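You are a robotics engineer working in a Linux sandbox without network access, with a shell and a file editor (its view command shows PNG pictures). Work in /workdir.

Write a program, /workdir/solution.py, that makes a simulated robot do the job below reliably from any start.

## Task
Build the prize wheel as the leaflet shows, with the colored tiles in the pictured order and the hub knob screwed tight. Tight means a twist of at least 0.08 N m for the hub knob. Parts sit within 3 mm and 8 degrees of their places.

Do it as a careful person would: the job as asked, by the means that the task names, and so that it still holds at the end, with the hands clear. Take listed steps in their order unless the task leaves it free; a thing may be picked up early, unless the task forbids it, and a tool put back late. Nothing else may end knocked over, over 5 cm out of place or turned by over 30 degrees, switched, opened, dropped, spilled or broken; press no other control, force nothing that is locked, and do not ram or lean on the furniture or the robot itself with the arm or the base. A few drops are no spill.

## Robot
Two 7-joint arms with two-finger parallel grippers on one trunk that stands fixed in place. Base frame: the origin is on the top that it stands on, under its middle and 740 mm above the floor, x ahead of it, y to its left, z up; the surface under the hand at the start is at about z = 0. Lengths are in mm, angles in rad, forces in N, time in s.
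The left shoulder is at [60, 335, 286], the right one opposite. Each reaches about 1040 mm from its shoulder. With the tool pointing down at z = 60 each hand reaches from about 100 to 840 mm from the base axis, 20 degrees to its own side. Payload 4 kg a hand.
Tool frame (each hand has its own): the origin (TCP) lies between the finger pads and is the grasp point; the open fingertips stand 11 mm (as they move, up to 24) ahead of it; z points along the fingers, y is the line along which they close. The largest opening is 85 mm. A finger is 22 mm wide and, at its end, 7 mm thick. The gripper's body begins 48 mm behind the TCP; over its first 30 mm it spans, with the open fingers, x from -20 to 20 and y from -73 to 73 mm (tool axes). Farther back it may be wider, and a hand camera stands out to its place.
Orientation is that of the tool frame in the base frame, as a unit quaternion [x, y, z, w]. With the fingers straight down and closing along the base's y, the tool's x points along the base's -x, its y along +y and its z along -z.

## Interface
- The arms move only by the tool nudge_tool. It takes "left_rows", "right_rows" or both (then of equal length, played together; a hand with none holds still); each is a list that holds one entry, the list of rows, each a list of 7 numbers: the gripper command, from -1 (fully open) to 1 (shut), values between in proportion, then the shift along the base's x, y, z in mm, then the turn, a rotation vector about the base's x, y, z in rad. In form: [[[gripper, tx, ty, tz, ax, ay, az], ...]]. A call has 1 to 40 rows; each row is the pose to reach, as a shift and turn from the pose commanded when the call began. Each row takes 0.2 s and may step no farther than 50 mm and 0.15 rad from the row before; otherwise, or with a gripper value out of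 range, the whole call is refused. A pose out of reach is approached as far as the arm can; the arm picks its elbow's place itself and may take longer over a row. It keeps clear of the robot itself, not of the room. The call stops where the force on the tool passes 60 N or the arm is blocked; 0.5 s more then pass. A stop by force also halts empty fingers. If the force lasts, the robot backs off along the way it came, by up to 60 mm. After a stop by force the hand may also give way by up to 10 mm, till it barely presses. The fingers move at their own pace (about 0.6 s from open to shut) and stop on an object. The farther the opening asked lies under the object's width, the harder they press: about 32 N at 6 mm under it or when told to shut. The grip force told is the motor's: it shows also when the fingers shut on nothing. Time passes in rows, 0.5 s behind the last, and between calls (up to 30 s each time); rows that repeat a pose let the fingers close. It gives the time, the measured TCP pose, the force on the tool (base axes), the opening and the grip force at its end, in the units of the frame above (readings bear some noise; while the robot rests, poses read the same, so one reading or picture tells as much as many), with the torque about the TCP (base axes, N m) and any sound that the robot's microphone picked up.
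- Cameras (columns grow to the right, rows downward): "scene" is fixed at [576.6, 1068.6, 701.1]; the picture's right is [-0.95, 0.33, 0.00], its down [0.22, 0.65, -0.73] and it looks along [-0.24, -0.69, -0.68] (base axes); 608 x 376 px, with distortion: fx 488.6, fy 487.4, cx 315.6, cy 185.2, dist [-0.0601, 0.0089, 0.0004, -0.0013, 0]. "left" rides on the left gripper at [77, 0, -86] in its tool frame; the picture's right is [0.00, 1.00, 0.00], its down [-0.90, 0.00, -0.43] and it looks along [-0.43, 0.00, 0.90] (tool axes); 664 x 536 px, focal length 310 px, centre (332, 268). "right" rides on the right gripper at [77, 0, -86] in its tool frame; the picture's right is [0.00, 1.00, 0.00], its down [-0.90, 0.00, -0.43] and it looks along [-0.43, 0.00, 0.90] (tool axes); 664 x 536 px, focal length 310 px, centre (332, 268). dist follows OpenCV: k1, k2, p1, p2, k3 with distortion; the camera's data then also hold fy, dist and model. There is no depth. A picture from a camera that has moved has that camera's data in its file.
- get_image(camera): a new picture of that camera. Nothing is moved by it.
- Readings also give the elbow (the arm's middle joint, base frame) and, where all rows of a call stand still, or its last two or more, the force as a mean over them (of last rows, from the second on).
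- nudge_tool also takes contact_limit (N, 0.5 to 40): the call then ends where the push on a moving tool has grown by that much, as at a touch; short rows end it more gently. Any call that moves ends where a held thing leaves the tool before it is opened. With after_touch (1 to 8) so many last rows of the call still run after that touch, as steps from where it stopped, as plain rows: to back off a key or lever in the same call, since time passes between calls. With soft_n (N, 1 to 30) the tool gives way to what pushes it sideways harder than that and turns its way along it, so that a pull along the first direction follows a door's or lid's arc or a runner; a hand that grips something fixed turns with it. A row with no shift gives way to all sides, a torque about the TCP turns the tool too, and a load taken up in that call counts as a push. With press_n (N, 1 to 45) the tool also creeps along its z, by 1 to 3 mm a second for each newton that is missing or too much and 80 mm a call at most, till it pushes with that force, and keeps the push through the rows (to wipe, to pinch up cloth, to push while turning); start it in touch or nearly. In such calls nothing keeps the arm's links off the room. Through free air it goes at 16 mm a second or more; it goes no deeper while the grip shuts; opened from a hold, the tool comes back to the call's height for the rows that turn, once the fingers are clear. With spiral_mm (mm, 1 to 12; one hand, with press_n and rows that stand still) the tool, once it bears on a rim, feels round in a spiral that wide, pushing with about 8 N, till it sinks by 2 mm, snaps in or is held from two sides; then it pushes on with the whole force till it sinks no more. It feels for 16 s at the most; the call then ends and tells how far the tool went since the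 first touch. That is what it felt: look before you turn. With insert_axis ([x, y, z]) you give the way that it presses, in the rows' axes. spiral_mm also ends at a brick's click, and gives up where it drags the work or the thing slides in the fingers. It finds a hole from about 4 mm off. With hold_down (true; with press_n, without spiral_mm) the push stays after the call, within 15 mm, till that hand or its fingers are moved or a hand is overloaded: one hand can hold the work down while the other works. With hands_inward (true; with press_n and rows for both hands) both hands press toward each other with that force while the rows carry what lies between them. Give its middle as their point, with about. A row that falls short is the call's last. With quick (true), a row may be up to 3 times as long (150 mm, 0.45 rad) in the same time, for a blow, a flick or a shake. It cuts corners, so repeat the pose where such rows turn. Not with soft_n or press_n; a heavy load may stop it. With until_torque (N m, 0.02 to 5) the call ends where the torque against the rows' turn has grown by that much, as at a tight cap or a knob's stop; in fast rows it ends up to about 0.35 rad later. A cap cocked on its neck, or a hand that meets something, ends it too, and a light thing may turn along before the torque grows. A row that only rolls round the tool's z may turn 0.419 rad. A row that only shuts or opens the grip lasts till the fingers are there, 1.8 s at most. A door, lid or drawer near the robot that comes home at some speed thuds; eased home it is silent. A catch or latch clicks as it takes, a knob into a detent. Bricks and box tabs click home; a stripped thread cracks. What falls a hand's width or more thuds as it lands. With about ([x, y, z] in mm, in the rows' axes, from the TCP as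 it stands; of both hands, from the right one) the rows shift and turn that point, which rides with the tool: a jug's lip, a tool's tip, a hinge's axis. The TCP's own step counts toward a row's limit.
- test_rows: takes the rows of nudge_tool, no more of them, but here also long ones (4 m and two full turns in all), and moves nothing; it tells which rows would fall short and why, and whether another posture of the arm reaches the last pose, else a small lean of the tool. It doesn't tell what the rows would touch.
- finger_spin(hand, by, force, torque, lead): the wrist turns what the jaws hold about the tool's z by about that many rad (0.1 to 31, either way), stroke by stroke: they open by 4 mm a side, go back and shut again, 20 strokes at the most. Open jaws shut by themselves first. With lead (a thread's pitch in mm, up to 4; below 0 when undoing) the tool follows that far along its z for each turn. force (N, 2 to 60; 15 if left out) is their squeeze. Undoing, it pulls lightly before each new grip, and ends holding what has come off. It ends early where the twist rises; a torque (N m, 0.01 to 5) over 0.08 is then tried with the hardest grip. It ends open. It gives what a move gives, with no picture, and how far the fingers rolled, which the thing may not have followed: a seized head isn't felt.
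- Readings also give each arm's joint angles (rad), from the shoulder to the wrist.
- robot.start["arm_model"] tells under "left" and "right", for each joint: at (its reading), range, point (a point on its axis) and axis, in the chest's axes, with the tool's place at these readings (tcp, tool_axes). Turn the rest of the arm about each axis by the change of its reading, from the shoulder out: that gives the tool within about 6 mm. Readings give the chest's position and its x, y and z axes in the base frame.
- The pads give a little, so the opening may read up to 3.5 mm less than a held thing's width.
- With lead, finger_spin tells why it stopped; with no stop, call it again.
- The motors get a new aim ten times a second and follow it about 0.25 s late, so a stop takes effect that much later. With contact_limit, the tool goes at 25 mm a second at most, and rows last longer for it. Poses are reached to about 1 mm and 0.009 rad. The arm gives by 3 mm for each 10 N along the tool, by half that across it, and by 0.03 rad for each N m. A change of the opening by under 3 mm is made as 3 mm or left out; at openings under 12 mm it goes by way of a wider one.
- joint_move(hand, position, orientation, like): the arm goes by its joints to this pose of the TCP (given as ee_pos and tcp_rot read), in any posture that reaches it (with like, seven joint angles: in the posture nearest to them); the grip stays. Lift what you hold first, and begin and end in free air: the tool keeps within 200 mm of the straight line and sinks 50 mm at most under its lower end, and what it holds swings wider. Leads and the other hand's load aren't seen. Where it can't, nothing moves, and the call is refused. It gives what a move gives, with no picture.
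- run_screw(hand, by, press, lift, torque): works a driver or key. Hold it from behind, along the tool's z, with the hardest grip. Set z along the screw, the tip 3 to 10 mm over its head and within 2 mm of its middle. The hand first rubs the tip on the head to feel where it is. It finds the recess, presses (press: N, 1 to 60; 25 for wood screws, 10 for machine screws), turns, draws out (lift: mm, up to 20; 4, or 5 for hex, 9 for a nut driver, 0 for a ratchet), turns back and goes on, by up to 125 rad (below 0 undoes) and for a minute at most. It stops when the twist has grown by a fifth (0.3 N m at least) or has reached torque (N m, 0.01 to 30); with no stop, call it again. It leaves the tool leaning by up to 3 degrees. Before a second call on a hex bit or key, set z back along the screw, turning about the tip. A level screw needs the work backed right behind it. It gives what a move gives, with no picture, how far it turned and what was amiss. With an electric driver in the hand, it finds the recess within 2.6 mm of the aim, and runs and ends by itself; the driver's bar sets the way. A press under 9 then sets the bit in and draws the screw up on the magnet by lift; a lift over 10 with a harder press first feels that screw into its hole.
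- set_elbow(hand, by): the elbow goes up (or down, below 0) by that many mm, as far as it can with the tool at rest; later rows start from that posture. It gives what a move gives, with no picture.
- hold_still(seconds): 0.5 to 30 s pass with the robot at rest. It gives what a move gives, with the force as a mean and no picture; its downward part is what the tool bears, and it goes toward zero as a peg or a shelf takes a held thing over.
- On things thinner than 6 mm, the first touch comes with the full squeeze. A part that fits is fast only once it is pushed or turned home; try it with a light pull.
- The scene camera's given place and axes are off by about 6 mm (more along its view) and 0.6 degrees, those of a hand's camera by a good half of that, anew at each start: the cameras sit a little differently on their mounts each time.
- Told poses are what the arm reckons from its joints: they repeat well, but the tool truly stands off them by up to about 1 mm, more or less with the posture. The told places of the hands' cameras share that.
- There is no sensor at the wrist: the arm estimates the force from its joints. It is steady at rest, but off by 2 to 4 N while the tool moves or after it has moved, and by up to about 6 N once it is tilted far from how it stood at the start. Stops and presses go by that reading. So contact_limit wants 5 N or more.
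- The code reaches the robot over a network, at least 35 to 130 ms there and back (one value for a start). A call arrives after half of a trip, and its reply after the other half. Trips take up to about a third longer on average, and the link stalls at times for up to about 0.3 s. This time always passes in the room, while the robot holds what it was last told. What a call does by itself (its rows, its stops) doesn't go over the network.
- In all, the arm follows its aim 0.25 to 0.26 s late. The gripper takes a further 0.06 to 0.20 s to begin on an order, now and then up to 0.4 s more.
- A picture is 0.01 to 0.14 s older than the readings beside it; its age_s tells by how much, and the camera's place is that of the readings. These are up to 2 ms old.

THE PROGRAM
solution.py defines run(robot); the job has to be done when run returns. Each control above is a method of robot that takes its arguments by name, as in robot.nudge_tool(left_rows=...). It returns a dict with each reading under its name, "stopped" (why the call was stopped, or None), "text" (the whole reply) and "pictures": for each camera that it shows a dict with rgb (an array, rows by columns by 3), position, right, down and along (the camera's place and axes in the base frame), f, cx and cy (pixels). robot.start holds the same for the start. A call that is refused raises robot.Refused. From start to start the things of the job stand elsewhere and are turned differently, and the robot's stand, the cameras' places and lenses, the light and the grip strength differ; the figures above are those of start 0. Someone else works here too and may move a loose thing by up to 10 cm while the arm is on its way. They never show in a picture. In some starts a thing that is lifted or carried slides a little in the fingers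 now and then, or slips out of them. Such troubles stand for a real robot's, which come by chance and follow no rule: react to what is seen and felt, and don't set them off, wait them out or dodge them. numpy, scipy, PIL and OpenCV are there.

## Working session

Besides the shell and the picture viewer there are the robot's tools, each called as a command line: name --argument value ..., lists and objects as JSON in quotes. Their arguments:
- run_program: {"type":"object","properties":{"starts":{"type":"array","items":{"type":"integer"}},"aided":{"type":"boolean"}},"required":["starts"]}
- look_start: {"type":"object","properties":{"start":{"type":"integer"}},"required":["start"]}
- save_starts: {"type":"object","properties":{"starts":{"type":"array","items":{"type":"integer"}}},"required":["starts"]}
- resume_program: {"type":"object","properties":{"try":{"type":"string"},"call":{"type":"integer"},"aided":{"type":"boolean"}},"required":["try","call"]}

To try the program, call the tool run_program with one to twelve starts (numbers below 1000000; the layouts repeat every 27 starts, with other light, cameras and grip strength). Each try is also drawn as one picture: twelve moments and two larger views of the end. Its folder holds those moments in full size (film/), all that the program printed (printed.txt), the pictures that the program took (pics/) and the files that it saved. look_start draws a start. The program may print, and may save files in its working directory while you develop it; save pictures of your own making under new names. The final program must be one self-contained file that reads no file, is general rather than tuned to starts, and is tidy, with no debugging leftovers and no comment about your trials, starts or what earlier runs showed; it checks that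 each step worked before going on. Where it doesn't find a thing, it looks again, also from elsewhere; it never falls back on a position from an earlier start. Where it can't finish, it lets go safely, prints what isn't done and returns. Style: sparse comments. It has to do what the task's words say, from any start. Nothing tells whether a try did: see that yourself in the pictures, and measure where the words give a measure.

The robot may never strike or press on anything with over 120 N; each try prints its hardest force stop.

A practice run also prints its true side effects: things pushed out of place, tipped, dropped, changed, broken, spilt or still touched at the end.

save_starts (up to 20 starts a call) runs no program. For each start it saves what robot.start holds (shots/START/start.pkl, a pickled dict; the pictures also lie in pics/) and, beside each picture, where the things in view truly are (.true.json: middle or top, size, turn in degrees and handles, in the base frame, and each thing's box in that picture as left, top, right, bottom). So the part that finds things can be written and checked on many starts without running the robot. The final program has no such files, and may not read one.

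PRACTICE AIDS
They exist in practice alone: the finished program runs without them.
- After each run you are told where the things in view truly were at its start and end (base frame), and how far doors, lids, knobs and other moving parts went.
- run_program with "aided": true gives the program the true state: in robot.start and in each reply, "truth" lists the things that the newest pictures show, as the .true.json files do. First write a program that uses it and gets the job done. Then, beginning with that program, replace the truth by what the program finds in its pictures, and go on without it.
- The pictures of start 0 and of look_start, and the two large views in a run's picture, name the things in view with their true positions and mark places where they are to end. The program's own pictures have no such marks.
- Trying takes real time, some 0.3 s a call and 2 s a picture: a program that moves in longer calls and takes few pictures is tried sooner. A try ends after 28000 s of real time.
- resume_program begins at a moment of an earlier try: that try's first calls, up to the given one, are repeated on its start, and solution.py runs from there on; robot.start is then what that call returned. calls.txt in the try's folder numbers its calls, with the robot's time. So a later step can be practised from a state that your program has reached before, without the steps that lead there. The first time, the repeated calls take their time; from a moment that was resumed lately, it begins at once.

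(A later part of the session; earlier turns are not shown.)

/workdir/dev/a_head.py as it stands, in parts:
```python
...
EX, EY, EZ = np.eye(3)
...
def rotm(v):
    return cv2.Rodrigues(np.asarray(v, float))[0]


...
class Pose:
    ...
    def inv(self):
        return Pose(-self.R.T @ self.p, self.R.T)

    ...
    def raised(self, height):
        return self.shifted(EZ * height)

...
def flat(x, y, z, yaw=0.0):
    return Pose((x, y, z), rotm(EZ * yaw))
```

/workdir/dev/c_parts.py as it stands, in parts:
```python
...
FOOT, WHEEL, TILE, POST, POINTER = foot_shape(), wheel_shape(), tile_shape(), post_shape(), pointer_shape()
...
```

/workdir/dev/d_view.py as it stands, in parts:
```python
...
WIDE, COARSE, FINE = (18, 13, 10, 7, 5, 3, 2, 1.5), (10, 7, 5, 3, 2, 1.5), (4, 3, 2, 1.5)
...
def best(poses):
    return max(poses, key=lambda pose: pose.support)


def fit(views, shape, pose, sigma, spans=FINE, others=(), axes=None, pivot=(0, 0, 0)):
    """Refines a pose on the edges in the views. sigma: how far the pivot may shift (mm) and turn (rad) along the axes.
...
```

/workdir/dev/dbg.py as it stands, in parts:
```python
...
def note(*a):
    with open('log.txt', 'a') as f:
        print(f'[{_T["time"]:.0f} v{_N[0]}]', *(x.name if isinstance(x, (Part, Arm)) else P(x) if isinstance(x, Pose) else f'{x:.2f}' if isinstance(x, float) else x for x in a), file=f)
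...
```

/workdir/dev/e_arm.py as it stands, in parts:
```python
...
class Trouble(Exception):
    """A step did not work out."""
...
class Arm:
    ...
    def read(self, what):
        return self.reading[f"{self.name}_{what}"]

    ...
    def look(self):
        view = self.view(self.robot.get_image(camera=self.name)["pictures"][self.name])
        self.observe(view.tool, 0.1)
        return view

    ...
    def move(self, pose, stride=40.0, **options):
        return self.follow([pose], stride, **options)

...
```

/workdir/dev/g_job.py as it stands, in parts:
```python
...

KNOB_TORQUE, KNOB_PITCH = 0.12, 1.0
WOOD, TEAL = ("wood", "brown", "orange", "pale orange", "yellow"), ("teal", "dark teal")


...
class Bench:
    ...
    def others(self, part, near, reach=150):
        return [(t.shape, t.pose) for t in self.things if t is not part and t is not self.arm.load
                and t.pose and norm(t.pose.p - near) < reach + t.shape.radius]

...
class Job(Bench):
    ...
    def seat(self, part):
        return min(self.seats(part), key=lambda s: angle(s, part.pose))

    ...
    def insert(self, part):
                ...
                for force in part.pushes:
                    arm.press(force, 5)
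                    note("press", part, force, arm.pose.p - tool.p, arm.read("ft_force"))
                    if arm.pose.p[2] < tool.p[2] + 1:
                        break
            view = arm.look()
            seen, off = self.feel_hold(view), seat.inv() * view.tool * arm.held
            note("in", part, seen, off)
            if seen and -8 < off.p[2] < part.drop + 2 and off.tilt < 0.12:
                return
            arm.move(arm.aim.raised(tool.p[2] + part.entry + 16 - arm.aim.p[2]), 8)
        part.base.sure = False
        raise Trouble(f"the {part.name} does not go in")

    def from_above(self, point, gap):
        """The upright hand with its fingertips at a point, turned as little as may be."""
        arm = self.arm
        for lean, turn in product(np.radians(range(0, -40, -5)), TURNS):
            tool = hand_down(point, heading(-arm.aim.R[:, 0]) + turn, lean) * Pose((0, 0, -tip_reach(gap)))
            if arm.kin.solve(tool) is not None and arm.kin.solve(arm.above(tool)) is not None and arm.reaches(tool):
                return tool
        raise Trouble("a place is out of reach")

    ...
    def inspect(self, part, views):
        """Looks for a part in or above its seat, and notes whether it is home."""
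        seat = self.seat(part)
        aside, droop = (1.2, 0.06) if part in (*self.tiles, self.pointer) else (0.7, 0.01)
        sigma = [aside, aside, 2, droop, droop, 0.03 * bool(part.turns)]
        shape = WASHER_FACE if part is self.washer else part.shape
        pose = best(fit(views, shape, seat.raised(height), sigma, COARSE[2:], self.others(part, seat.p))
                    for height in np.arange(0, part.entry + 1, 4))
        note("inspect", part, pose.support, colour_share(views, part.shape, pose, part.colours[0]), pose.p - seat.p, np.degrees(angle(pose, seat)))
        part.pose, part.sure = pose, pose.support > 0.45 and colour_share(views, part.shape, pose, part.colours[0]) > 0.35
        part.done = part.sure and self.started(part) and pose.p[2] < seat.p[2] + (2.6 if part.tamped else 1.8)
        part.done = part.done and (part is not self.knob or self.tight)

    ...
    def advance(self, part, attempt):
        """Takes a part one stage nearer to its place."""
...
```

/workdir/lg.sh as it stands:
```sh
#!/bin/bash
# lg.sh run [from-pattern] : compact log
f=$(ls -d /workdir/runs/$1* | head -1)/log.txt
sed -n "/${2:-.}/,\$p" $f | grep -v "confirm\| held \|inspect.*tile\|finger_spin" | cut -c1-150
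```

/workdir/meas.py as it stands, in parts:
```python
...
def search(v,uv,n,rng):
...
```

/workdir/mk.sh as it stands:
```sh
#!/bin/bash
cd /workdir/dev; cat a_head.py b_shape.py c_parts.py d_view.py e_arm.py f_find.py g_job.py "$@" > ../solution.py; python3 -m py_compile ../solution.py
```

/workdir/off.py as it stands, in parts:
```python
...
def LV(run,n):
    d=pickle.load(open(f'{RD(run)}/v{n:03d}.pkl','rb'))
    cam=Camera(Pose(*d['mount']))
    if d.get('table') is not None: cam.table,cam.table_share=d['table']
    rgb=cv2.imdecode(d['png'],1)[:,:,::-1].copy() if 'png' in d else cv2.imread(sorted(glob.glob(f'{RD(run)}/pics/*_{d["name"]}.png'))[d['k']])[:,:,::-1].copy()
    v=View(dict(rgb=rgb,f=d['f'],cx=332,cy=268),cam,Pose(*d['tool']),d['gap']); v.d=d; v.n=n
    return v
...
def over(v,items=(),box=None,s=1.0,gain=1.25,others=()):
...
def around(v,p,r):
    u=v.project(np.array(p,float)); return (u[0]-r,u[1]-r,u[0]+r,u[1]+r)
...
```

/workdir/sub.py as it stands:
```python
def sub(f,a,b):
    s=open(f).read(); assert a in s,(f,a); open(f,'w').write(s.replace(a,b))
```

```bash
cd /workdir && cat > t1.py <<'E'
from off import *
ims=[]
for run,ns in (('048_start160',(215,216,231,232)),('048_start158',(199,200,227,228))):
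  for n in ns:
    v=LV(run,n); th={}
    for t in v.d['things']: th[t[0]]=Pose(t[1],t[2])
    post=th['post']
    ims.append(cv2.resize(over(v,[(POST,post)],around(v,post.p+[0,0,15],70),2.5,others=[(POINTER,post*flat(0,0,34))]),(350,350)))
cv2.imwrite('v/a.png',np.vstack([np.hstack(ims[:4]),np.hstack(ims[4:])]))
E
python3 t1.py; for d in runs/047* runs/048* runs/046* runs/049*; do python3 - $d <<'E'
import sys,re,numpy as np
L=open(sys.argv[1]+'/log.txt').read().split('\n')
def vec(s): return [np.array([float(x) for x in m.replace(',',' ').split()]) for m in re.findall(r'\[([-\d\. ,]+)\]',s[s.index(']')+1:])]
yaw=None;st={}
for l in L:
    if 'confirm post' in l: yaw=float(re.search(r'yaw (\S+)',l)[1])
    if 'confirm foot' in l: fy=np.radians(float(re.search(r'yaw (\S+)',l)[1]))
    if 'press pointer' in l: st['p']=vec(l)
    if 'in pointer' in l: st['in']=vec(l)[0]
    if 'inspect pointer' in l and 'in' in st:
        try: fy
        except: fy=np.radians(137)
        R=np.array([[np.cos(fy),np.sin(fy),0],[-np.sin(fy),np.cos(fy),0],[0,0,1]])
        print(sys.argv[1][5:], 'press',np.round(R@st['p'][0],1),'F',np.round(R@st['p'][1],1),'in',st['in'],'->',np.round(R@vec(l)[0],1),l.split()[-1], l.split()[4]); st={}
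E
done
```

```text
047_start112 press [ 0.1 -0.5 -0.2] F [-0.2 -0.   9.1] in [ 0.01 -0.44 -0.09] -> [-1.5 -0.4  0.4] 6.91 0.93
047_start116 press [-0.8  0.8  1. ] F [ 0.8 -0.4 17.6] in [-0.68  0.72  1.41] -> [-4.7  0.6  1.8] 2.10 0.52
047_start116 press [-0.1  0.6  0.5] F [ 0.8 -1.6 11. ] in [-0.04  0.09  0.41] -> [-5.8  0.2  1.7] 7.90 0.90
047_start116 press [-1.2  0.6  0.5] F [0.9 0.3 8.6] in [-1.08  0.64  0.72] -> [ 0.1  0.9 -0. ] 4.63 0.87
047_start119 press [-1.   0.6  0.5] F [-1.1 -0.2 10. ] in [-0.65  0.49  0.52] -> [-0.1  0.2  0.9] 5.04 0.93
047_start126 press [-0.8 -0.   0.8] F [ 0.6 -2.2  9.7] in [-0.92  0.17  1.18] -> [-4.3 -0.2  1.7] 6.51 0.85
047_start126 press [-0.6  0.1  0.5] F [-0.8 -0.9  9.8] in [-0.69  0.14  0.67] -> [-0.1  0.4  1. ] 3.95 0.90
048_start134 press [-1.2 -0.6  1.5] F [-0.6 -2.3 16.7] in [-1.49 -0.21  1.53] -> [-1.6  0.4  2.2] 5.09 0.91
048_start134 press [0.2 0.  0.7] F [ 0.4 -3.6 10.8] in [ 0.37 -0.03  0.85] -> [-5.4  0.3  2.2] 8.48 0.90
048_start134 press [0.4 0.  0.3] F [-0.  -2.1 10.7] in [0.4  0.39 0.48] -> [-2.6  0.5  1.9] 2.47 0.40
048_start134 press [ 0.3 -0.1  0.2] F [ 0.2 -2.8  8.2] in [0.36 0.19 0.2 ] -> [-4.6  0.2  1.4] 3.55 0.53
048_start134 press [-1.9  0.4  0.9] F [-1.4 -3.1 17.4] in [-2.    0.87  0.73] -> [-1.9  0.3  1.6] 7.23 0.89
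048_start134 press [-0.4  0.1  0.6] F [ 0.4 -1.8 10.2] in [0.07 0.41 0.6 ] -> [-3.4  0.6  2.5] 1.14 0.41
048_start134 press [-0.  -0.3  0.7] F [ 1.  -2.3 11. ] in [0.21 0.28 0.62] -> [-3.   0.1  2.6] 5.53 0.41
048_start134 press [-0.4 -0.   0. ] F [ 1.1 -2.1 10.6] in [-0.29  0.48  0.34] -> [-0.7  0.3  1.2] 3.68 0.89
048_start136 press [ 0.5 -0.6 -0.5] F [1.1 0.4 9.4] in [ 0.49 -0.61 -0.45] -> [-2.3  0.4  2.5] 5.50 0.37
048_start136 press [ 0.5 -1.   0.3] F [ 0.5  0.4 10.4] in [ 0.07 -1.16  1.1 ] -> [-1.1  0.   0.8] 5.50 0.35
048_start136 press [ 0.3 -0.6 -0. ] F [-2.1  0.3  8.7] in [ 0.07 -0.69  0.32] -> [-1.7  0.2  0.7] 5.80 0.39
048_start136 press [ 0.  -1.3  0.2] F [ 0.3 -0.1  8.2] in [-0.45 -1.2  -0.05] -> [-0.4 -0.4  1.4] 5.34 0.93
048_start144 press [-0.6 -0.  -0.6] F [0.7 1.2 9.6] in [ 0.29 -0.27 -0.15] -> [ 0.  -0.1  0.1] 4.80 0.92
048_start145 press [-0.5 -0.5 -0.2] F [ 1.1 -1.3 11.5] in [ 0.23 -0.41 -0.33] -> [-2.4 -0.6  1.2] 6.82 0.93
048_start145 press [-0.7 -1.6  0. ] F [-0.6 -1.3  9.8] in [-0.25 -0.96  0.35] -> [-0.9  0.1  1.6] 5.24 0.35
048_start145 press [-1.1 -1.6  0. ] F [ 0.9  2.  11.6] in [-0.37 -1.23  0.67] -> [-0.2 -0.4  1.2] 3.66 0.96
048_start153 press [-0.3  0.2  0.1] F [-0.1 -0.7  8.6] in [-0.59  0.2   0.23] -> [-1.   0.1  1.2] 5.08 0.91
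048_start158 press [-0.1  0.5  0.1] F [ 2.  -0.2 11. ] in [ 0.44 -0.17  0.16] -> [-3.3 -0.2  2.1] 6.82 0.96
048_start158 press [ 0.6 -1.   6.5] F [ 3.3 -1.3 17.1] in [ 2.12 -1.91  6.8 ] -> [-4.7  0.6  2. ] 7.25 0.71
048_start158 press [-1.8 -1.2  1. ] F [ 2.  -0.6  9.6] in [-1.11 -2.47  0.97] -> [-4.1 -0.4  1.7] 7.68 0.93
048_start158 press [-0.8 -1.   0.6] F [ 1.8 -1.2  9.8] in [-0.49 -1.77  0.7 ] -> [-2.   0.1  1.2] 5.87 0.43
048_start158 press [-0.7 -0.6  0.1] F [ 1.5 -1.2  9.6] in [-0.33 -1.62  0.25] -> [ 1.5 -0.5  1.5] 6.04 0.31
048_start158 press [-0.4  0.3  0.3] F [1.8 0.  8.2] in [-0.09 -0.49  0.27] -> [ 0.2 -0.1  0.3] 4.80 0.93
048_start160 press [-0.5  0.1  0.8] F [ 0.8 -0.4  9.3] in [-0.69 -0.19  1.12] -> [-1.2 -0.   1.8] 4.82 0.93
048_start160 press [-0.   0.6  0.3] F [ 1.1 -3.1  9.8] in [-0.12 -0.01  0.31] -> [-5.5 -0.1  1.6] 9.31 0.92
048_start160 press [0.  0.6 0.6] F [0.6 0.6 9.3] in [0.04 0.12 0.81] -> [-5.7  0.3  1.8] 9.13 0.91
048_start160 press [-1.   0.3  0.5] F [-0.2 -1.3 10.1] in [-1.02  0.01  0.61] -> [-0.4  0.3  1.4] 5.16 0.94
046_start125 press [-0.7  0.5  0.9] F [-1.5  2.2 10.6] in [-0.82  0.46  1.21] -> [-2.5 -0.2  0.4] 2.04 0.50
046_start125 press [-0.2  1.1  0.3] F [ 0.4  0.9 10.6] in [-0.17  0.62  0.03] -> [0.2 0.1 0.9] 2.76 0.78
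046_start129 press [-1.   0.1  0.8] F [0.1 1.7 9. ] in [-0.65  0.1   0.85] -> [-0.5  0.1  1.5] 4.41 0.94
046_start132 press [-0.4 -0.4  0.8] F [ 0.2  1.6 11.2] in [-0.79 -0.25  0.98] -> [-4.7 -0.1  1.7] 8.65 0.84
046_start132 press [-0.2  0.3 -0.1] F [1.6 0.6 9.9] in [-0.1   0.08  0.15] -> [-4.9  0.1  1.4] 8.47 0.87
046_start132 press [-0.3  0.5  0.2] F [0.6 0.1 9.1] in [-0.44  0.14  0.06] -> [-0.   0.4  0.8] 5.85 0.93
049_start154 press [-0.3 -0.7 -0.4] F [ 1.9  1.6 10.4] in [ 0.07 -0.22 -0.43] -> [-4.3 -0.1  1.7] 5.62 0.84
049_start154 press [-1.5 -0.6  0.6] F [-0.3  1.5  9.9] in [-1.04 -0.54  0.62] -> [-3.2 -0.4  1. ] 4.36 0.95
049_start154 press [-1.2 -0.5  0.5] F [0.7 0.6 8.9] in [-0.64 -0.3   0.22] -> [-3.  -0.1  0.5] 5.30 0.89
049_start154 press [-1.4 -0.9 -0.4] F [2.2 0.1 9.7] in [-0.63 -0.59 -0.3 ] -> [-1.8  0.1  0.5] 5.12 0.44
049_start154 press [-1.1 -1.2 -0.7] F [ 0.6  0.  10.3] in [-0.22 -0.89 -0.59] -> [-0.1 -0.4  0.5] 3.28 0.97
```

View /workdir/v/a.png

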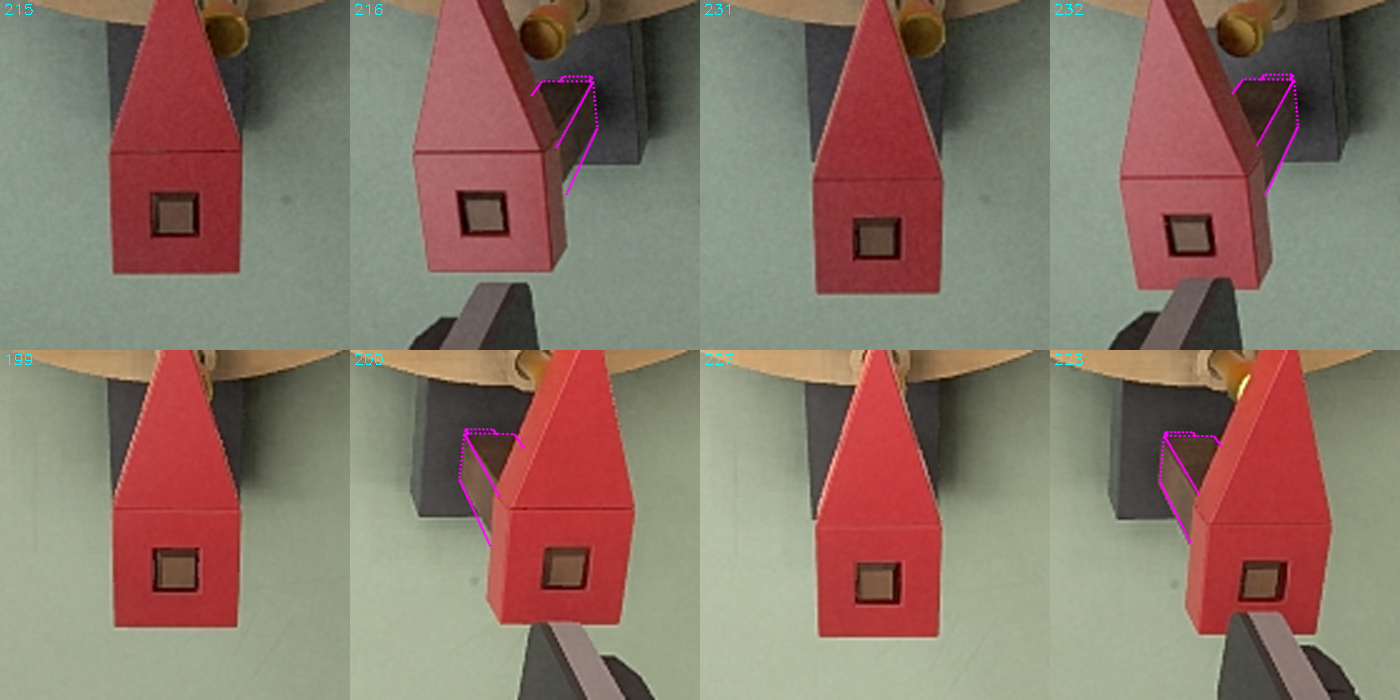

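```bash
cd /workdir && python3 - <<'E'
from sub import sub
sub('dev/g_job.py','''KNOB_TORQUE, KNOB_PITCH = 0.12, 1.0
''','''KNOB_TORQUE, KNOB_PITCH = 0.12, 1.0
DROOP = Pose((-1.2, 0, 0.5), rotm(EY * -0.075))  # of the pointer, in the play on its post
''')
sub('dev/g_job.py','''            if seen and -8 < off.p[2] < part.drop + 2 and off.tilt < 0.12:
                return
''','''            if seen and -8 < off.p[2] < part.drop + 2 and off.tilt < 0.12:
                if part is self.pointer:  # a nose left to fall would tip the post
                    arm.move(seat.raised(off.p[2]) * DROOP * arm.held.inv(), 0.5)
                    note("drooped", seat.inv() * arm.look().tool * arm.held, arm.read("ft_force"))
                return
''')
sub('dev/g_job.py','''        pose = best(fit(views, shape, seat.raised(height), sigma, COARSE[2:], self.others(part, seat.p))
                    for height in np.arange(0, part.entry + 1, 4))
''','''        starts = [seat.raised(height) for height in np.arange(0, part.entry + 1, 4)]
        starts += [seat * DROOP, seat * DROOP * DROOP * Pose((-2, 0, 0))] * (part is self.pointer)
        pose = best(fit(views, shape, start, sigma, COARSE[2:], self.others(part, seat.p)) for start in starts)
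''')
E
cat > dev/z3.py <<'E'
_fit_in = Job.fit_in
def _fit_in2(self, part):
    _fit_in(self, part)
    if part is self.pointer:
        for _ in range(6):
            part.done = False
            self.advance(part, 0)
        raise Trouble('end of test')
Job.fit_in = _fit_in2
E
./mk.sh dbg.py z3.py; for s in 134 158 160 136; do grep "CHECKPOINT.*pointer" runs/048_start$s/log.txt; done; for s in 134 158 160 136; do n=$(grep "CHECKPOINT.*pointer" runs/048_start$s/log.txt | awk '{print $4}'); echo /workdir/runs/048_start$s/ck$n.pkl; done > resume.txt; cat resume.txt
cat > pt.py <<'E'
import sys,re,glob,numpy as np
for d in sorted(sum((glob.glob(f'runs/{a}*') for a in sys.argv[1:]),[])):
    L=open(d+'/log.txt').read().split('\n')
    def vec(s): return [np.array([float(x) for x in m.replace(',',' ').split()]) for m in re.findall(r'\[([-\d\. ,]+)\]',s[s.index(']')+1:])]
    st={}
    for l in L:
        if 'taken pointer' in l or 'confirm foot' in l: pass
        if 'confirm post' in l: py=np.radians(float(re.search(r'yaw (\S+)',l)[1])); st['post']=vec(l)[0]
        if 'drooped' in l: st['d']=l[l.index('drooped')+8:]
        if 'in pointer' in l: st['in']=vec(l)[0]
        if 'inspect pointer' in l:
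            v=vec(l)[0]
            print(d[5:], 'in',st.get('in'),st.get('d'),'->',np.round(np.hypot(*v[:2]),1),v[2],l.split()[-1], l.split()[4]); st={}
E
```

```text
[946 v179] CHECKPOINT 568 pointer
[852 v170] CHECKPOINT 531 pointer
[1066 v198] CHECKPOINT 661 pointer
[853 v168] CHECKPOINT 521 pointer
/workdir/runs/048_start134/ck568.pkl
/workdir/runs/048_start158/ck531.pkl
/workdir/runs/048_start160/ck661.pkl
/workdir/runs/048_start136/ck521.pkl
```

resume_program --try "048_start134" --call 568

```text
start 134: the program ran to its end; ended at 1419 s after 454 calls; force stops 0; side effects: none; picture: runs/050_start134/film.png
truly, at the start (base frame, mm): prize wheel foot middle [390.0, 310.0, 36.0], turned -142.0 degrees; ball bearing middle [445.0, 678.0, 12.0], turned -135.0 degrees; wooden wheel middle [573.0, 489.0, 16.0], turned -128.0 degrees; prize tile middle [305.0, 127.0, 7.0], turned -113.0 degrees; brass peg middle [470.0, 647.0, 27.0], turned -135.0 degrees; prize tile middle [148.0, 275.0, 7.0], turned -150.0 degrees; brass peg middle [442.0, 619.0, 27.0], turned -135.0 degrees; prize tile middle [116.0, 107.0, 7.0], turned -129.0 degrees; brass peg middle [414.0, 590.0, 27.0], turned -135.0 degrees; prize tile middle [187.0, 67.0, 7.0], turned -149.0 degrees; brass peg middle [385.0, 562.0, 27.0], turned -135.0 degrees; prize tile middle [233.0, 200.0, 7.0], turned -143.0 degrees; brass peg middle [357.0, 534.0, 27.0], turned -135.0 degrees; prize tile middle [65.0, 187.0, 7.0], turned -122.0 degrees; brass peg middle [329.0, 506.0, 27.0], turned -135.0 degrees; nylon washer middle [391.0, 627.0, 17.0], turned -135.0 degrees
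truly, at the end (base frame, mm): prize wheel foot middle [390.0, 311.0, 36.0], turned -142.0 degrees; wooden wheel middle [417.0, 332.0, 41.0], turned -137.0 degrees; prize tile middle [400.0, 275.0, 37.0], turned -17.0 degrees; brass peg middle [329.0, 359.0, 49.0], turned -167.0 degrees; prize tile middle [458.0, 289.0, 37.0], turned 42.0 degrees; prize tile middle [475.0, 345.0, 37.0], turned 103.0 degrees; prize tile middle [434.0, 388.0, 37.0], turned 163.0 degrees; prize tile middle [377.0, 374.0, 37.0], turned -137.0 degrees; brass peg middle [438.0, 242.0, 49.0], turned 162.0 degrees; prize tile middle [360.0, 318.0, 37.0], turned -77.0 degrees; brass peg middle [350.0, 268.0, 49.0], turned -168.0 degrees; nylon washer middle [417.0, 332.0, 59.0], turned -164.0 degrees; pointer post middle [319.0, 254.0, 46.0], turned 128.0 degrees; red pointer middle [333.0, 265.0, 79.0], turned -142.0 degrees; hub knob middle [417.0, 332.0, 75.0], turned -110.0 degrees; leaflet middle [509.0, 71.0, 133.0], turned -142.0 degrees
Stopped: end of test.
The prize wheel is built.
```

resume_program --try "048_start158" --call 531

```text
start 158: the program ran to its end; ended at 1308 s after 439 calls; force stops 0; side effects: none; picture: runs/051_start158/film.png
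truly, at the start (base frame, mm): prize wheel foot middle [396.0, -302.0, 36.0], turned 138.0 degrees; ball bearing middle [733.0, -355.0, 19.0], turned 135.0 degrees; wooden wheel middle [582.0, -496.0, 16.0], turned 140.0 degrees; prize tile middle [204.0, -228.0, 7.0], turned 137.0 degrees; brass peg middle [718.0, -399.0, 27.0], turned 135.0 degrees; prize tile middle [369.0, -40.0, 7.0], turned 135.0 degrees; brass peg middle [690.0, -371.0, 27.0], turned 135.0 degrees; prize tile middle [177.0, -42.0, 7.0], turned 132.0 degrees; prize tile middle [114.0, -94.0, 7.0], turned 149.0 degrees; brass peg middle [633.0, -314.0, 27.0], turned 135.0 degrees; prize tile middle [231.0, -138.0, 7.0], turned 108.0 degrees; brass peg middle [605.0, -286.0, 27.0], turned 135.0 degrees; prize tile middle [263.0, 4.0, 7.0], turned 173.0 degrees; brass peg middle [576.0, -258.0, 27.0], turned 135.0 degrees; nylon washer middle [698.0, -320.0, 17.0], turned 135.0 degrees; pointer post middle [511.0, -160.0, 44.0], turned 135.0 degrees
truly, at the end (base frame, mm): prize wheel foot middle [397.0, -303.0, 36.0], turned 138.0 degrees; wooden wheel middle [422.0, -327.0, 41.0], turned 139.0 degrees; prize tile middle [364.0, -316.0, 37.0], turned -101.0 degrees; prize tile middle [383.0, -372.0, 37.0], turned -42.0 degrees; brass peg middle [510.0, -296.0, 49.0], turned 113.0 degrees; prize tile middle [441.0, -382.0, 37.0], turned 19.0 degrees; brass peg middle [492.0, -387.0, 49.0], turned 108.0 degrees; prize tile middle [480.0, -338.0, 37.0], turned 79.0 degrees; brass peg middle [405.0, -417.0, 49.0], turned 108.0 degrees; prize tile middle [461.0, -282.0, 37.0], turned 140.0 degrees; brass peg middle [335.0, -357.0, 49.0], turned 139.0 degrees; prize tile middle [403.0, -270.0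, 37.0], turned -161.0 degrees; brass peg middle [353.0, -266.0, 49.0], turned 140.0 degrees; nylon washer middle [423.0, -326.0, 59.0], turned 147.0 degrees; pointer post middle [331.0, -244.0, 47.0], turned 138.0 degrees; red pointer middle [345.0, -257.0, 78.0], turned 138.0 degrees
Stopped: the pointer is not in its place.
Not in place: pointer.
```

```bash
cd /workdir && python3 pt.py 050 051
```

```text
050_start134 in [-1.92  0.05  1.55] [-1.75 -0.16  2.13] yaw 0.3 tilt 4.1 [0.9, 3.2, 18.4] -> 1.8 2.32 5.07 0.91
050_start134 in None None -> 4.2 2.59 5.28 0.88
050_start134 in [-0.54  0.85  1.86] [-2.82  1.01  2.06] yaw 0.0 tilt 3.9 [-0.4, 1.1, 14.5] -> 5.9 2.16 9.52 0.91
050_start134 in [-0.71  0.1   1.53] [-2.3   0.65  1.83] yaw -0.0 tilt 4.2 [-2.2, 2.3, 15.5] -> 3.7 1.78 7.53 0.93
050_start134 in [1.89 0.52 5.97] [-0.57  0.46  5.72] yaw -0.1 tilt 4.2 [-3.0, 0.4, 15.3] -> 5.9 2.02 8.55 0.93
050_start134 in [ 2.77 -0.19  7.73] [-1.14 -0.37  8.2 ] yaw 0.0 tilt 4.4 [-0.7, 0.8, -1.4] -> 5.8 2.07 9.69 0.94
050_start134 in [-0.49  1.6   1.14] [-2.06  0.26  1.48] yaw -0.5 tilt 4.1 [-0.4, -0.2, 7.6] -> 5.3 1.41 9.84 0.92
050_start134 in [1.59 0.81 6.1 ] [-0.75  0.64  5.89] yaw 0.2 tilt 4.2 [-3.1, -0.5, 13.4] -> 5.9 1.87 8.77 0.92
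050_start134 in [-0.99  0.07  1.02] [-2.03  0.03  1.43] yaw -0.4 tilt 3.8 [-0.6, 2.8, 16.1] -> 1.7 1.53 4.57 0.93
050_start134 in [-0.92  0.02  0.43] [-1.54  0.18  0.74] yaw 0.2 tilt 4.1 [-0.8, 2.4, 8.9] -> 1.6 0.68 6.20 0.92
050_start134 in [-0.56  0.08 -0.56] [-1.93 -0.24  0.24] yaw -0.2 tilt 4.0 [-0.7, 1.7, 7.4] -> 2.7 1.59 5.25 0.91
050_start134 in [-0.33  0.12  1.19] [-2.16  0.94  1.39] yaw 0.2 tilt 4.1 [-0.5, 2.6, 8.3] -> 1.4 0.4 7.83 0.86
050_start134 in [ 0.24 -0.05 -0.26] [-2.58  0.86  0.28] yaw 0.0 tilt 4.0 [0.1, 1.6, 8.1] -> 5.5 1.65 9.99 0.88
050_start134 in [ 0.43 -0.02 -0.  ] [-2.15  0.48 -0.07] yaw 0.1 tilt 3.6 [-0.9, 2.9, 8.3] -> 5.5 1.94 8.80 0.87
050_start134 in [-0.98  0.32  1.26] [-2.38  0.45  1.61] yaw -0.2 tilt 4.4 [-0.3, 3.3, 16.8] -> 1.6 1.38 5.58 0.93
051_start158 in [-0.25 -1.03  0.6 ] [-1.96 -0.33  0.67] yaw -0.0 tilt 3.8 [0.3, -0.5, 8.4] -> 2.2 1.38 6.49 0.90
051_start158 in [ 0.52 -1.91  0.04] [-1.05  0.27  0.06] yaw -0.1 tilt 4.1 [-1.1, 2.6, 6.9] -> 5.2 1.35 10.24 0.92
051_start158 in [ 3.01 -1.58  6.38] [-0.9  -0.7   6.71] yaw -0.2 tilt 4.0 [-1.9, 3.3, 13.9] -> 5.3 1.79 10.08 0.95
051_start158 in [-0.38 -1.29  0.89] [-2.38 -0.36  0.98] yaw -0.0 tilt 3.9 [1.6, 1.6, 9.8] -> 5.6 1.3 10.07 0.93
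051_start158 in [-0.59 -0.68  0.5 ] [-2.03 -0.97  0.72] yaw 0.1 tilt 4.0 [1.0, 0.2, 10.2] -> 2.1 0.55 7.15 0.89
051_start158 in [ 3.45 -1.62  4.78] [-0.4  -1.47  5.24] yaw 0.2 tilt 4.4 [-2.6, 3.3, 17.9] -> 3.7 0.76 7.18 0.88
051_start158 in [-0.04 -2.29 -0.  ] [-2.14  0.16  0.53] yaw -0.1 tilt 3.8 [1.3, 1.6, 10.2] -> 3.1 0.81 8.83 0.92
051_start158 in [-0.14 -1.65 -0.22] [-2.01  0.31  0.4 ] yaw -0.1 tilt 3.7 [1.7, 1.6, 6.9] -> 3.7 0.56 7.23 0.93
051_start158 in [-0.04 -1.8   0.34] [-2.43 -0.37  0.25] yaw 0.0 tilt 3.7 [1.5, 0.9, 8.0] -> 4.1 0.92 8.06 0.93
051_start158 in [ 0.23 -1.67  0.09] [-2.73 -0.33  0.36] yaw 0.0 tilt 3.7 [1.6, 2.2, 9.7] -> 4.7 0.53 9.80 0.89
051_start158 in [ 0.09 -1.45 -0.39] [-1.98 -0.29 -0.29] yaw 0.1 tilt 3.8 [2.1, 0.6, 7.9] -> 5.0 0.4 8.78 0.89
051_start158 in [ 2.01 -1.78  5.46] [-0.64 -0.61  4.97] yaw 0.2 tilt 4.1 [-2.6, 4.1, 15.9] -> 4.0 0.59 8.02 0.92
051_start158 in [-0.46 -1.6   0.27] [-1.99 -0.9   0.4 ] yaw 0.0 tilt 3.9 [1.7, 0.7, 9.1] -> 4.7 0.33 11.04 0.92
051_start158 in [ 0.09 -1.7  -0.15] [-1.87 -0.38 -0.19] yaw 0.2 tilt 4.1 [0.7, 1.5, 7.6] -> 5.1 0.68 9.70 0.92
```

```bash
cd /workdir && python3 - <<'E'
from sub import sub
sub('dev/g_job.py','''                if part is self.pointer:  # a nose left to fall would tip the post
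                    arm.move(seat.raised(off.p[2]) * DROOP * arm.held.inv(), 0.5)
                    note("drooped", seat.inv() * arm.look().tool * arm.held, arm.read("ft_force"))
''','''                if part is self.pointer:
                    self.ease(seat)
''')
E
cat > dev/z3.py <<'E'
_V = [0]
def _ease(self, seat):
    arm = self.arm
    k = _V[0] % 4; _V[0] += 1
    arm.move(arm.aim.raised(0.3 * max(arm.read("ft_force")[2] - 1, 0)), 1)
    z = (seat.inv() * arm.look().tool * arm.held).p[2]
    def go(x, dz, tilt):
        arm.move(seat * Pose((x, 0, z + dz), rotm(EY * -tilt)) * arm.held.inv(), 0.7)
        arm.look()
    if k == 0: go(-0.4, 0, 0)
    if k == 1: go(3.5, 0.5, 0); go(0, 0.4, 0.07)
    if k == 2: go(0, 0.4, 0.07)
    if k == 3: go(3.5, 0.5, 0); go(0, 0, 0)
    note("drooped", f"V{k}", seat.inv() * arm.look().tool * arm.held, arm.read("ft_force"))
Job.ease = _ease
_fit_in = Job.fit_in
def _fit_in2(self, part):
    if part is self.pointer:
        for _ in range(20):
            part.done = False
            with suppress(Trouble):
                self.advance(part, 0)
        raise Trouble('end of test')
    _fit_in(self, part)
Job.fit_in = _fit_in2
E
./mk.sh dbg.py z3.py
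```

```text
(no output)
```

resume_program --try "048_start158" --call 531

```text
start 158: the program ran to its end; ended at 1423 s after 608 calls; force stops 0; side effects: none; picture: runs/052_start158/film.png
truly, at the start (base frame, mm): prize wheel foot middle [396.0, -302.0, 36.0], turned 138.0 degrees; ball bearing middle [733.0, -355.0, 19.0], turned 135.0 degrees; wooden wheel middle [582.0, -496.0, 16.0], turned 140.0 degrees; prize tile middle [204.0, -228.0, 7.0], turned 137.0 degrees; brass peg middle [718.0, -399.0, 27.0], turned 135.0 degrees; prize tile middle [369.0, -40.0, 7.0], turned 135.0 degrees; brass peg middle [690.0, -371.0, 27.0], turned 135.0 degrees; prize tile middle [177.0, -42.0, 7.0], turned 132.0 degrees; prize tile middle [114.0, -94.0, 7.0], turned 149.0 degrees; brass peg middle [633.0, -314.0, 27.0], turned 135.0 degrees; prize tile middle [231.0, -138.0, 7.0], turned 108.0 degrees; brass peg middle [605.0, -286.0, 27.0], turned 135.0 degrees; prize tile middle [263.0, 4.0, 7.0], turned 173.0 degrees; brass peg middle [576.0, -258.0, 27.0], turned 135.0 degrees; nylon washer middle [698.0, -320.0, 17.0], turned 135.0 degrees; pointer post middle [511.0, -160.0, 44.0], turned 135.0 degrees
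truly, at the end (base frame, mm): prize wheel foot middle [397.0, -303.0, 36.0], turned 138.0 degrees; wooden wheel middle [422.0, -327.0, 41.0], turned 139.0 degrees; prize tile middle [364.0, -316.0, 37.0], turned -101.0 degrees; prize tile middle [383.0, -372.0, 37.0], turned -42.0 degrees; brass peg middle [510.0, -296.0, 49.0], turned 113.0 degrees; prize tile middle [441.0, -382.0, 37.0], turned 19.0 degrees; brass peg middle [492.0, -387.0, 49.0], turned 108.0 degrees; prize tile middle [480.0, -338.0, 37.0], turned 79.0 degrees; brass peg middle [405.0, -417.0, 49.0], turned 108.0 degrees; prize tile middle [461.0, -282.0, 37.0], turned 140.0 degrees; brass peg middle [335.0, -357.0, 49.0], turned 139.0 degrees; prize tile middle [403.0, -270.0, 37.0], turned -161.0 degrees; nylon washer middle [423.0, -326.0, 59.0], turned 147.0 degrees; pointer post middle [329.0, -243.0, 46.0], turned 133.0 degrees; red pointer middle [341.0, -256.0, 79.0], turned 133.0 degrees; hub knob middle [423.0, -326.0, 75.0], turned 139.0 degrees
Stopped: end of test.
The prize wheel is built.
```

```bash
cd /workdir && python3 pt.py 052 | sed 's/.*V/V/' | sort -s -k1,1
```

```text
V0 [-0.58 -0.12  0.67] yaw -0.3 tilt 0.2 [-1.6, 1.4, 6.2] -> 5.7 1.76 9.29 0.89
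V0 [0.02 0.18 0.74] yaw -0.2 tilt 0.2 [-0.9, 2.0, 2.0] -> 5.4 0.95 8.15 0.96
V0 [-0.52 -0.12 -0.08] yaw -0.1 tilt 0.3 [-0.1, 1.4, 4.6] -> 4.6 0.95 9.58 0.90
V0 [-0.66 -0.38 -0.66] yaw 0.1 tilt 0.2 [-0.4, 2.1, 5.4] -> 3.6 0.81 7.94 0.97
V0 [-0.75 -0.53  0.46] yaw -0.0 tilt 0.3 [-1.3, 1.5, 1.9] -> 0.2 0.62 3.08 0.93
V1 [0.05 0.36 1.19] yaw 0.1 tilt 3.8 [0.3, 1.7, 2.4] -> 0.7 0.94 3.92 0.91
V1 [ 0.74 -0.04  0.68] yaw 0.1 tilt 3.9 [1.4, 1.2, 2.3] -> 0.8 0.49 4.14 0.93
V1 [-0.34 -0.17  0.87] yaw -0.1 tilt 3.7 [0.8, 1.2, 4.7] -> 0.4 0.69 2.95 0.92
V1 [0.59 0.42 0.33] yaw -0.0 tilt 3.8 [0.0, 0.7, 2.5] -> 0.7 0.37 3.31 0.92
V1 [-0.29 -0.13  1.49] yaw -0.1 tilt 3.7 [0.8, 1.6, 4.0] -> 0.8 -0.03 4.22 0.92
V2 [-0.66  0.58  0.17] yaw 0.1 tilt 4.0 [0.6, 1.9, 3.0] -> 0.7 1.09 4.00 0.95
V2 [-0.54  0.14 -0.56] yaw 0.1 tilt 3.8 [0.1, 1.5, 0.5] -> 0.2 0.33 4.58 0.93
V2 [-1.21 -0.52  0.38] yaw -0.1 tilt 3.7 [0.4, 0.2, 4.0] -> 2.1 0.63 5.94 0.96
V2 [-0.49 -0.38  0.19] yaw 0.3 tilt 4.0 [1.9, 1.1, 4.8] -> 0.1 0.17 3.44 0.94
V2 [0.05 0.05 0.25] yaw 0.3 tilt 3.9 [0.3, 1.7, 2.0] -> 0.2 0.62 3.08 0.92
V3 [ 0.34 -0.14  0.3 ] yaw 0.0 tilt 0.0 [0.4, 1.9, 1.3] -> 5.7 1.85 8.84 0.90
V3 [ 0.15 -0.18 -0.23] yaw -0.3 tilt 0.0 [-0.8, 2.1, 2.6] -> 0.7 0.24 5.46 0.91
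V3 [ 0.62  0.35 -0.03] yaw -0.1 tilt 0.0 [0.0, 2.4, 2.4] -> 0.4 0.2 3.89 0.92
V3 [ 0.44 -0.14 -0.14] yaw -0.1 tilt 0.3 [-1.5, 1.8, 1.5] -> 2.7 0.51 7.94 0.93
V3 [0.79 0.17 0.65] yaw -0.1 tilt 0.2 [0.4, 1.2, 2.9] -> 1.0 0.54 6.06 0.93
```

```bash
cd /workdir && python3 - <<'E'
from sub import sub
sub('dev/g_job.py','''DROOP = Pose((-1.2, 0, 0.5), rotm(EY * -0.075))''','''DROOP = Pose((0, 0, 0.4), rotm(EY * -0.07))''')
sub('dev/g_job.py','''seat * DROOP * DROOP * Pose((-2, 0, 0))]''','''seat * DROOP * DROOP * Pose((-4.5, 0, 0))]''')
sub('dev/g_job.py','''    def from_above(self, point, gap):''','''    def ease(self, seat):
        """Draws the post to the outer side of its hole and lowers the pointer's nose, whose fall would tip the post."""
        arm = self.arm
        arm.move(arm.aim.raised(0.3 * max(arm.read("ft_force")[2] - 1, 0)), 1)
        seat = seat.raised((arm.look().tool * arm.held).p[2] - seat.p[2])
        for step in (Pose((3.5, 0, 0.5)), DROOP):
            arm.move(seat * step * arm.held.inv(), 0.7)
            arm.look()

    def from_above(self, point, gap):''')
E
grep -n "" runs/048_start154/calls.txt | sed -n 588,610p | cut -c1-120
```

```text
588:588 931.6 s get_image
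589:589 932.8 s nudge_tool
590:590 932.9 s get_image
591:591 933.4 s test_rows
592:592 935.4 s nudge_tool
593:593 935.4 s get_image
594:594 936.7 s nudge_tool
595:595 936.7 s get_image
596:596 939.1 s nudge_tool
597:597 940.6 s nudge_tool
598:598 940.6 s get_image
599:599 942.2 s nudge_tool
600:600 942.3 s test_rows
601:601 943.8 s nudge_tool
602:602 944.7 s nudge_tool
603:603 944.8 s test_rows
604:604 944.9 s test_rows
605:605 946.0 s nudge_tool
606:606 946.1 s get_image
607:607 947.7 s nudge_tool
608:608 947.8 s get_image
609:609 948.8 s test_rows
610:610 948.8 s test_rows
```

```bash
cd /workdir && cat > dev/z2.py <<'E'
def tweak(job):
    job.robot.n = 602
    job.arm.aim, job.arm.opening = job.arm.pose, 85
    job.pointer.pose, job.pointer.sure = Pose((432, -142, 6)), False
E
./mk.sh dbg.py z2.py && echo /workdir/runs/048_start154/ck590.pkl > resume.txt
```

```text
(no output)
```

resume_program --try "048_start154" --call 602

```text
start 154: the program ran to its end; ended at 1054 s after 91 calls; force stops 0; side effects: none; picture: runs/053_start154/film.png
truly, at the start (base frame, mm): prize wheel foot middle [371.0, -315.0, 36.0], turned 138.0 degrees; ball bearing middle [733.0, -356.0, 19.0], turned 135.0 degrees; wooden wheel middle [591.0, -505.0, 16.0], turned 129.0 degrees; prize tile middle [168.0, -246.0, 7.0], turned 132.0 degrees; brass peg middle [718.0, -400.0, 27.0], turned 135.0 degrees; prize tile middle [338.0, -67.0, 7.0], turned 133.0 degrees; brass peg middle [689.0, -371.0, 27.0], turned 135.0 degrees; prize tile middle [181.0, -64.0, 7.0], turned 131.0 degrees; brass peg middle [661.0, -343.0, 27.0], turned 135.0 degrees; prize tile middle [101.0, -114.0, 7.0], turned 148.0 degrees; brass peg middle [633.0, -315.0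, 27.0], turned 135.0 degrees; prize tile middle [267.0, -128.0, 7.0], turned 123.0 degrees; brass peg middle [605.0, -286.0, 27.0], turned 135.0 degrees; prize tile middle [346.0, 77.0, 7.0], turned 113.0 degrees; brass peg middle [576.0, -258.0, 27.0], turned 135.0 degrees; nylon washer middle [698.0, -320.0, 17.0], turned 135.0 degrees
truly, at the end (base frame, mm): prize wheel foot middle [372.0, -314.0, 36.0], turned 138.0 degrees; ball bearing middle [397.0, -338.0, 22.0], turned 135.0 degrees; wooden wheel middle [397.0, -337.0, 41.0], turned 138.0 degrees; prize tile middle [340.0, -325.0, 37.0], turned -102.0 degrees; brass peg middle [417.0, -247.0, 49.0], turned 139.0 degrees; prize tile middle [358.0, -381.0, 37.0], turned -43.0 degrees; brass peg middle [486.0, -309.0, 49.0], turned 137.0 degrees; prize tile middle [415.0, -394.0, 37.0], turned 17.0 degrees; brass peg middle [466.0, -400.0, 49.0], turned 136.0 degrees; prize tile middle [455.0, -350.0, 37.0], turned 78.0 degrees; brass peg middle [378.0, -428.0, 49.0], turned 106.0 degrees; prize tile middle [437.0, -293.0, 37.0], turned 138.0 degrees; brass peg middle [309.0, -366.0, 49.0], turned 107.0 degrees; prize tile middle [380.0, -281.0, 37.0], turned -162.0 degrees; brass peg middle [329.0, -275.0, 49.0], turned 138.0 degrees; nylon washer middle [398.0, -337.0, 59.0], turned 140.0 degrees
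The prize wheel is built.
```

```bash
cd /workdir && ./lg.sh 053 | head -40
```

```text
[0 v0] CHECKPOINT 602 pointer
[948 v2] recognise pointer True [ 460.85 -123.72   30.83] yaw 118.1 tilt 90.0
[948 v2] plan pointer 8.68 [ -5.  -27.3   0. ] yaw 180.0 tilt 90.0 11.80
[961 v5] taken pointer [ 461.08 -123.44   30.92] yaw 118.2 tilt 90.2 sup 0.90/98 [ 0.32 -0.02  0.68]
[988 v8] recognise pointer True [352.13 -10.07   6.23] yaw 32.2 tilt 0.0
[988 v8] plan pointer 0.97 [ 0.    0.   19.98] yaw -0.0 tilt 180.0 24
[1001 v11] taken pointer [351.65 -10.15   6.52] yaw 31.7 tilt 0.1 sup 0.84/179 [ 0.24 -0.03 -0.08]
[1013 v13] touch pointer [0.81 0.24 0.48] [-1.8, 0.0, 0.0]
[1014 v13] press pointer 10 [0.81 0.24 0.38] [-2.0, 0.1, 8.9]
[1014 v14] in pointer True [-0.37 -0.24  0.42] yaw 0.0 tilt 0.2
[1026 v19] inspect pointer 0.91 0.89 [0.05 0.05 1.46] 4.15
[1030 v21] plan peg 0.08 [ 0.    0.   31.29] yaw 150.0 tilt 180.0 9.60
[1037 v24] taken peg [ 468.22 -397.36   47.16] yaw -39.0 tilt 0.1 sup 0.89/57 [-0.38 -0.02 -0.47]
[1047 v28] inspect peg 0.76 0.38 [-0.56 -0.02  0.1 ] 0.10
[1047 v28] inspect peg 0.88 0.61 [0.4  0.31 0.7 ] 0.16
[1047 v28] inspect peg 0.93 0.60 [ 0.19 -0.15 -0.02] 0.09
[1047 v28] inspect peg 0.96 0.60 [-0.04 -0.34  0.42] 0.16
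[1047 v28] inspect peg 0.87 0.52 [-0.34  0.13  0.79] 0.23
[1047 v28] inspect peg 0.76 0.61 [ 0.23 -0.07  0.69] 0.11
[1047 v28] inspect knob 0.87 0.96 [-0.13  0.43  0.84] 0.32
[1047 v28] inspect pointer 0.90 0.93 [ 0.43 -0.37  1.07] 4.43
```

```bash
cd /workdir && ./mk.sh dbg.py
```

```text
(no output)
```

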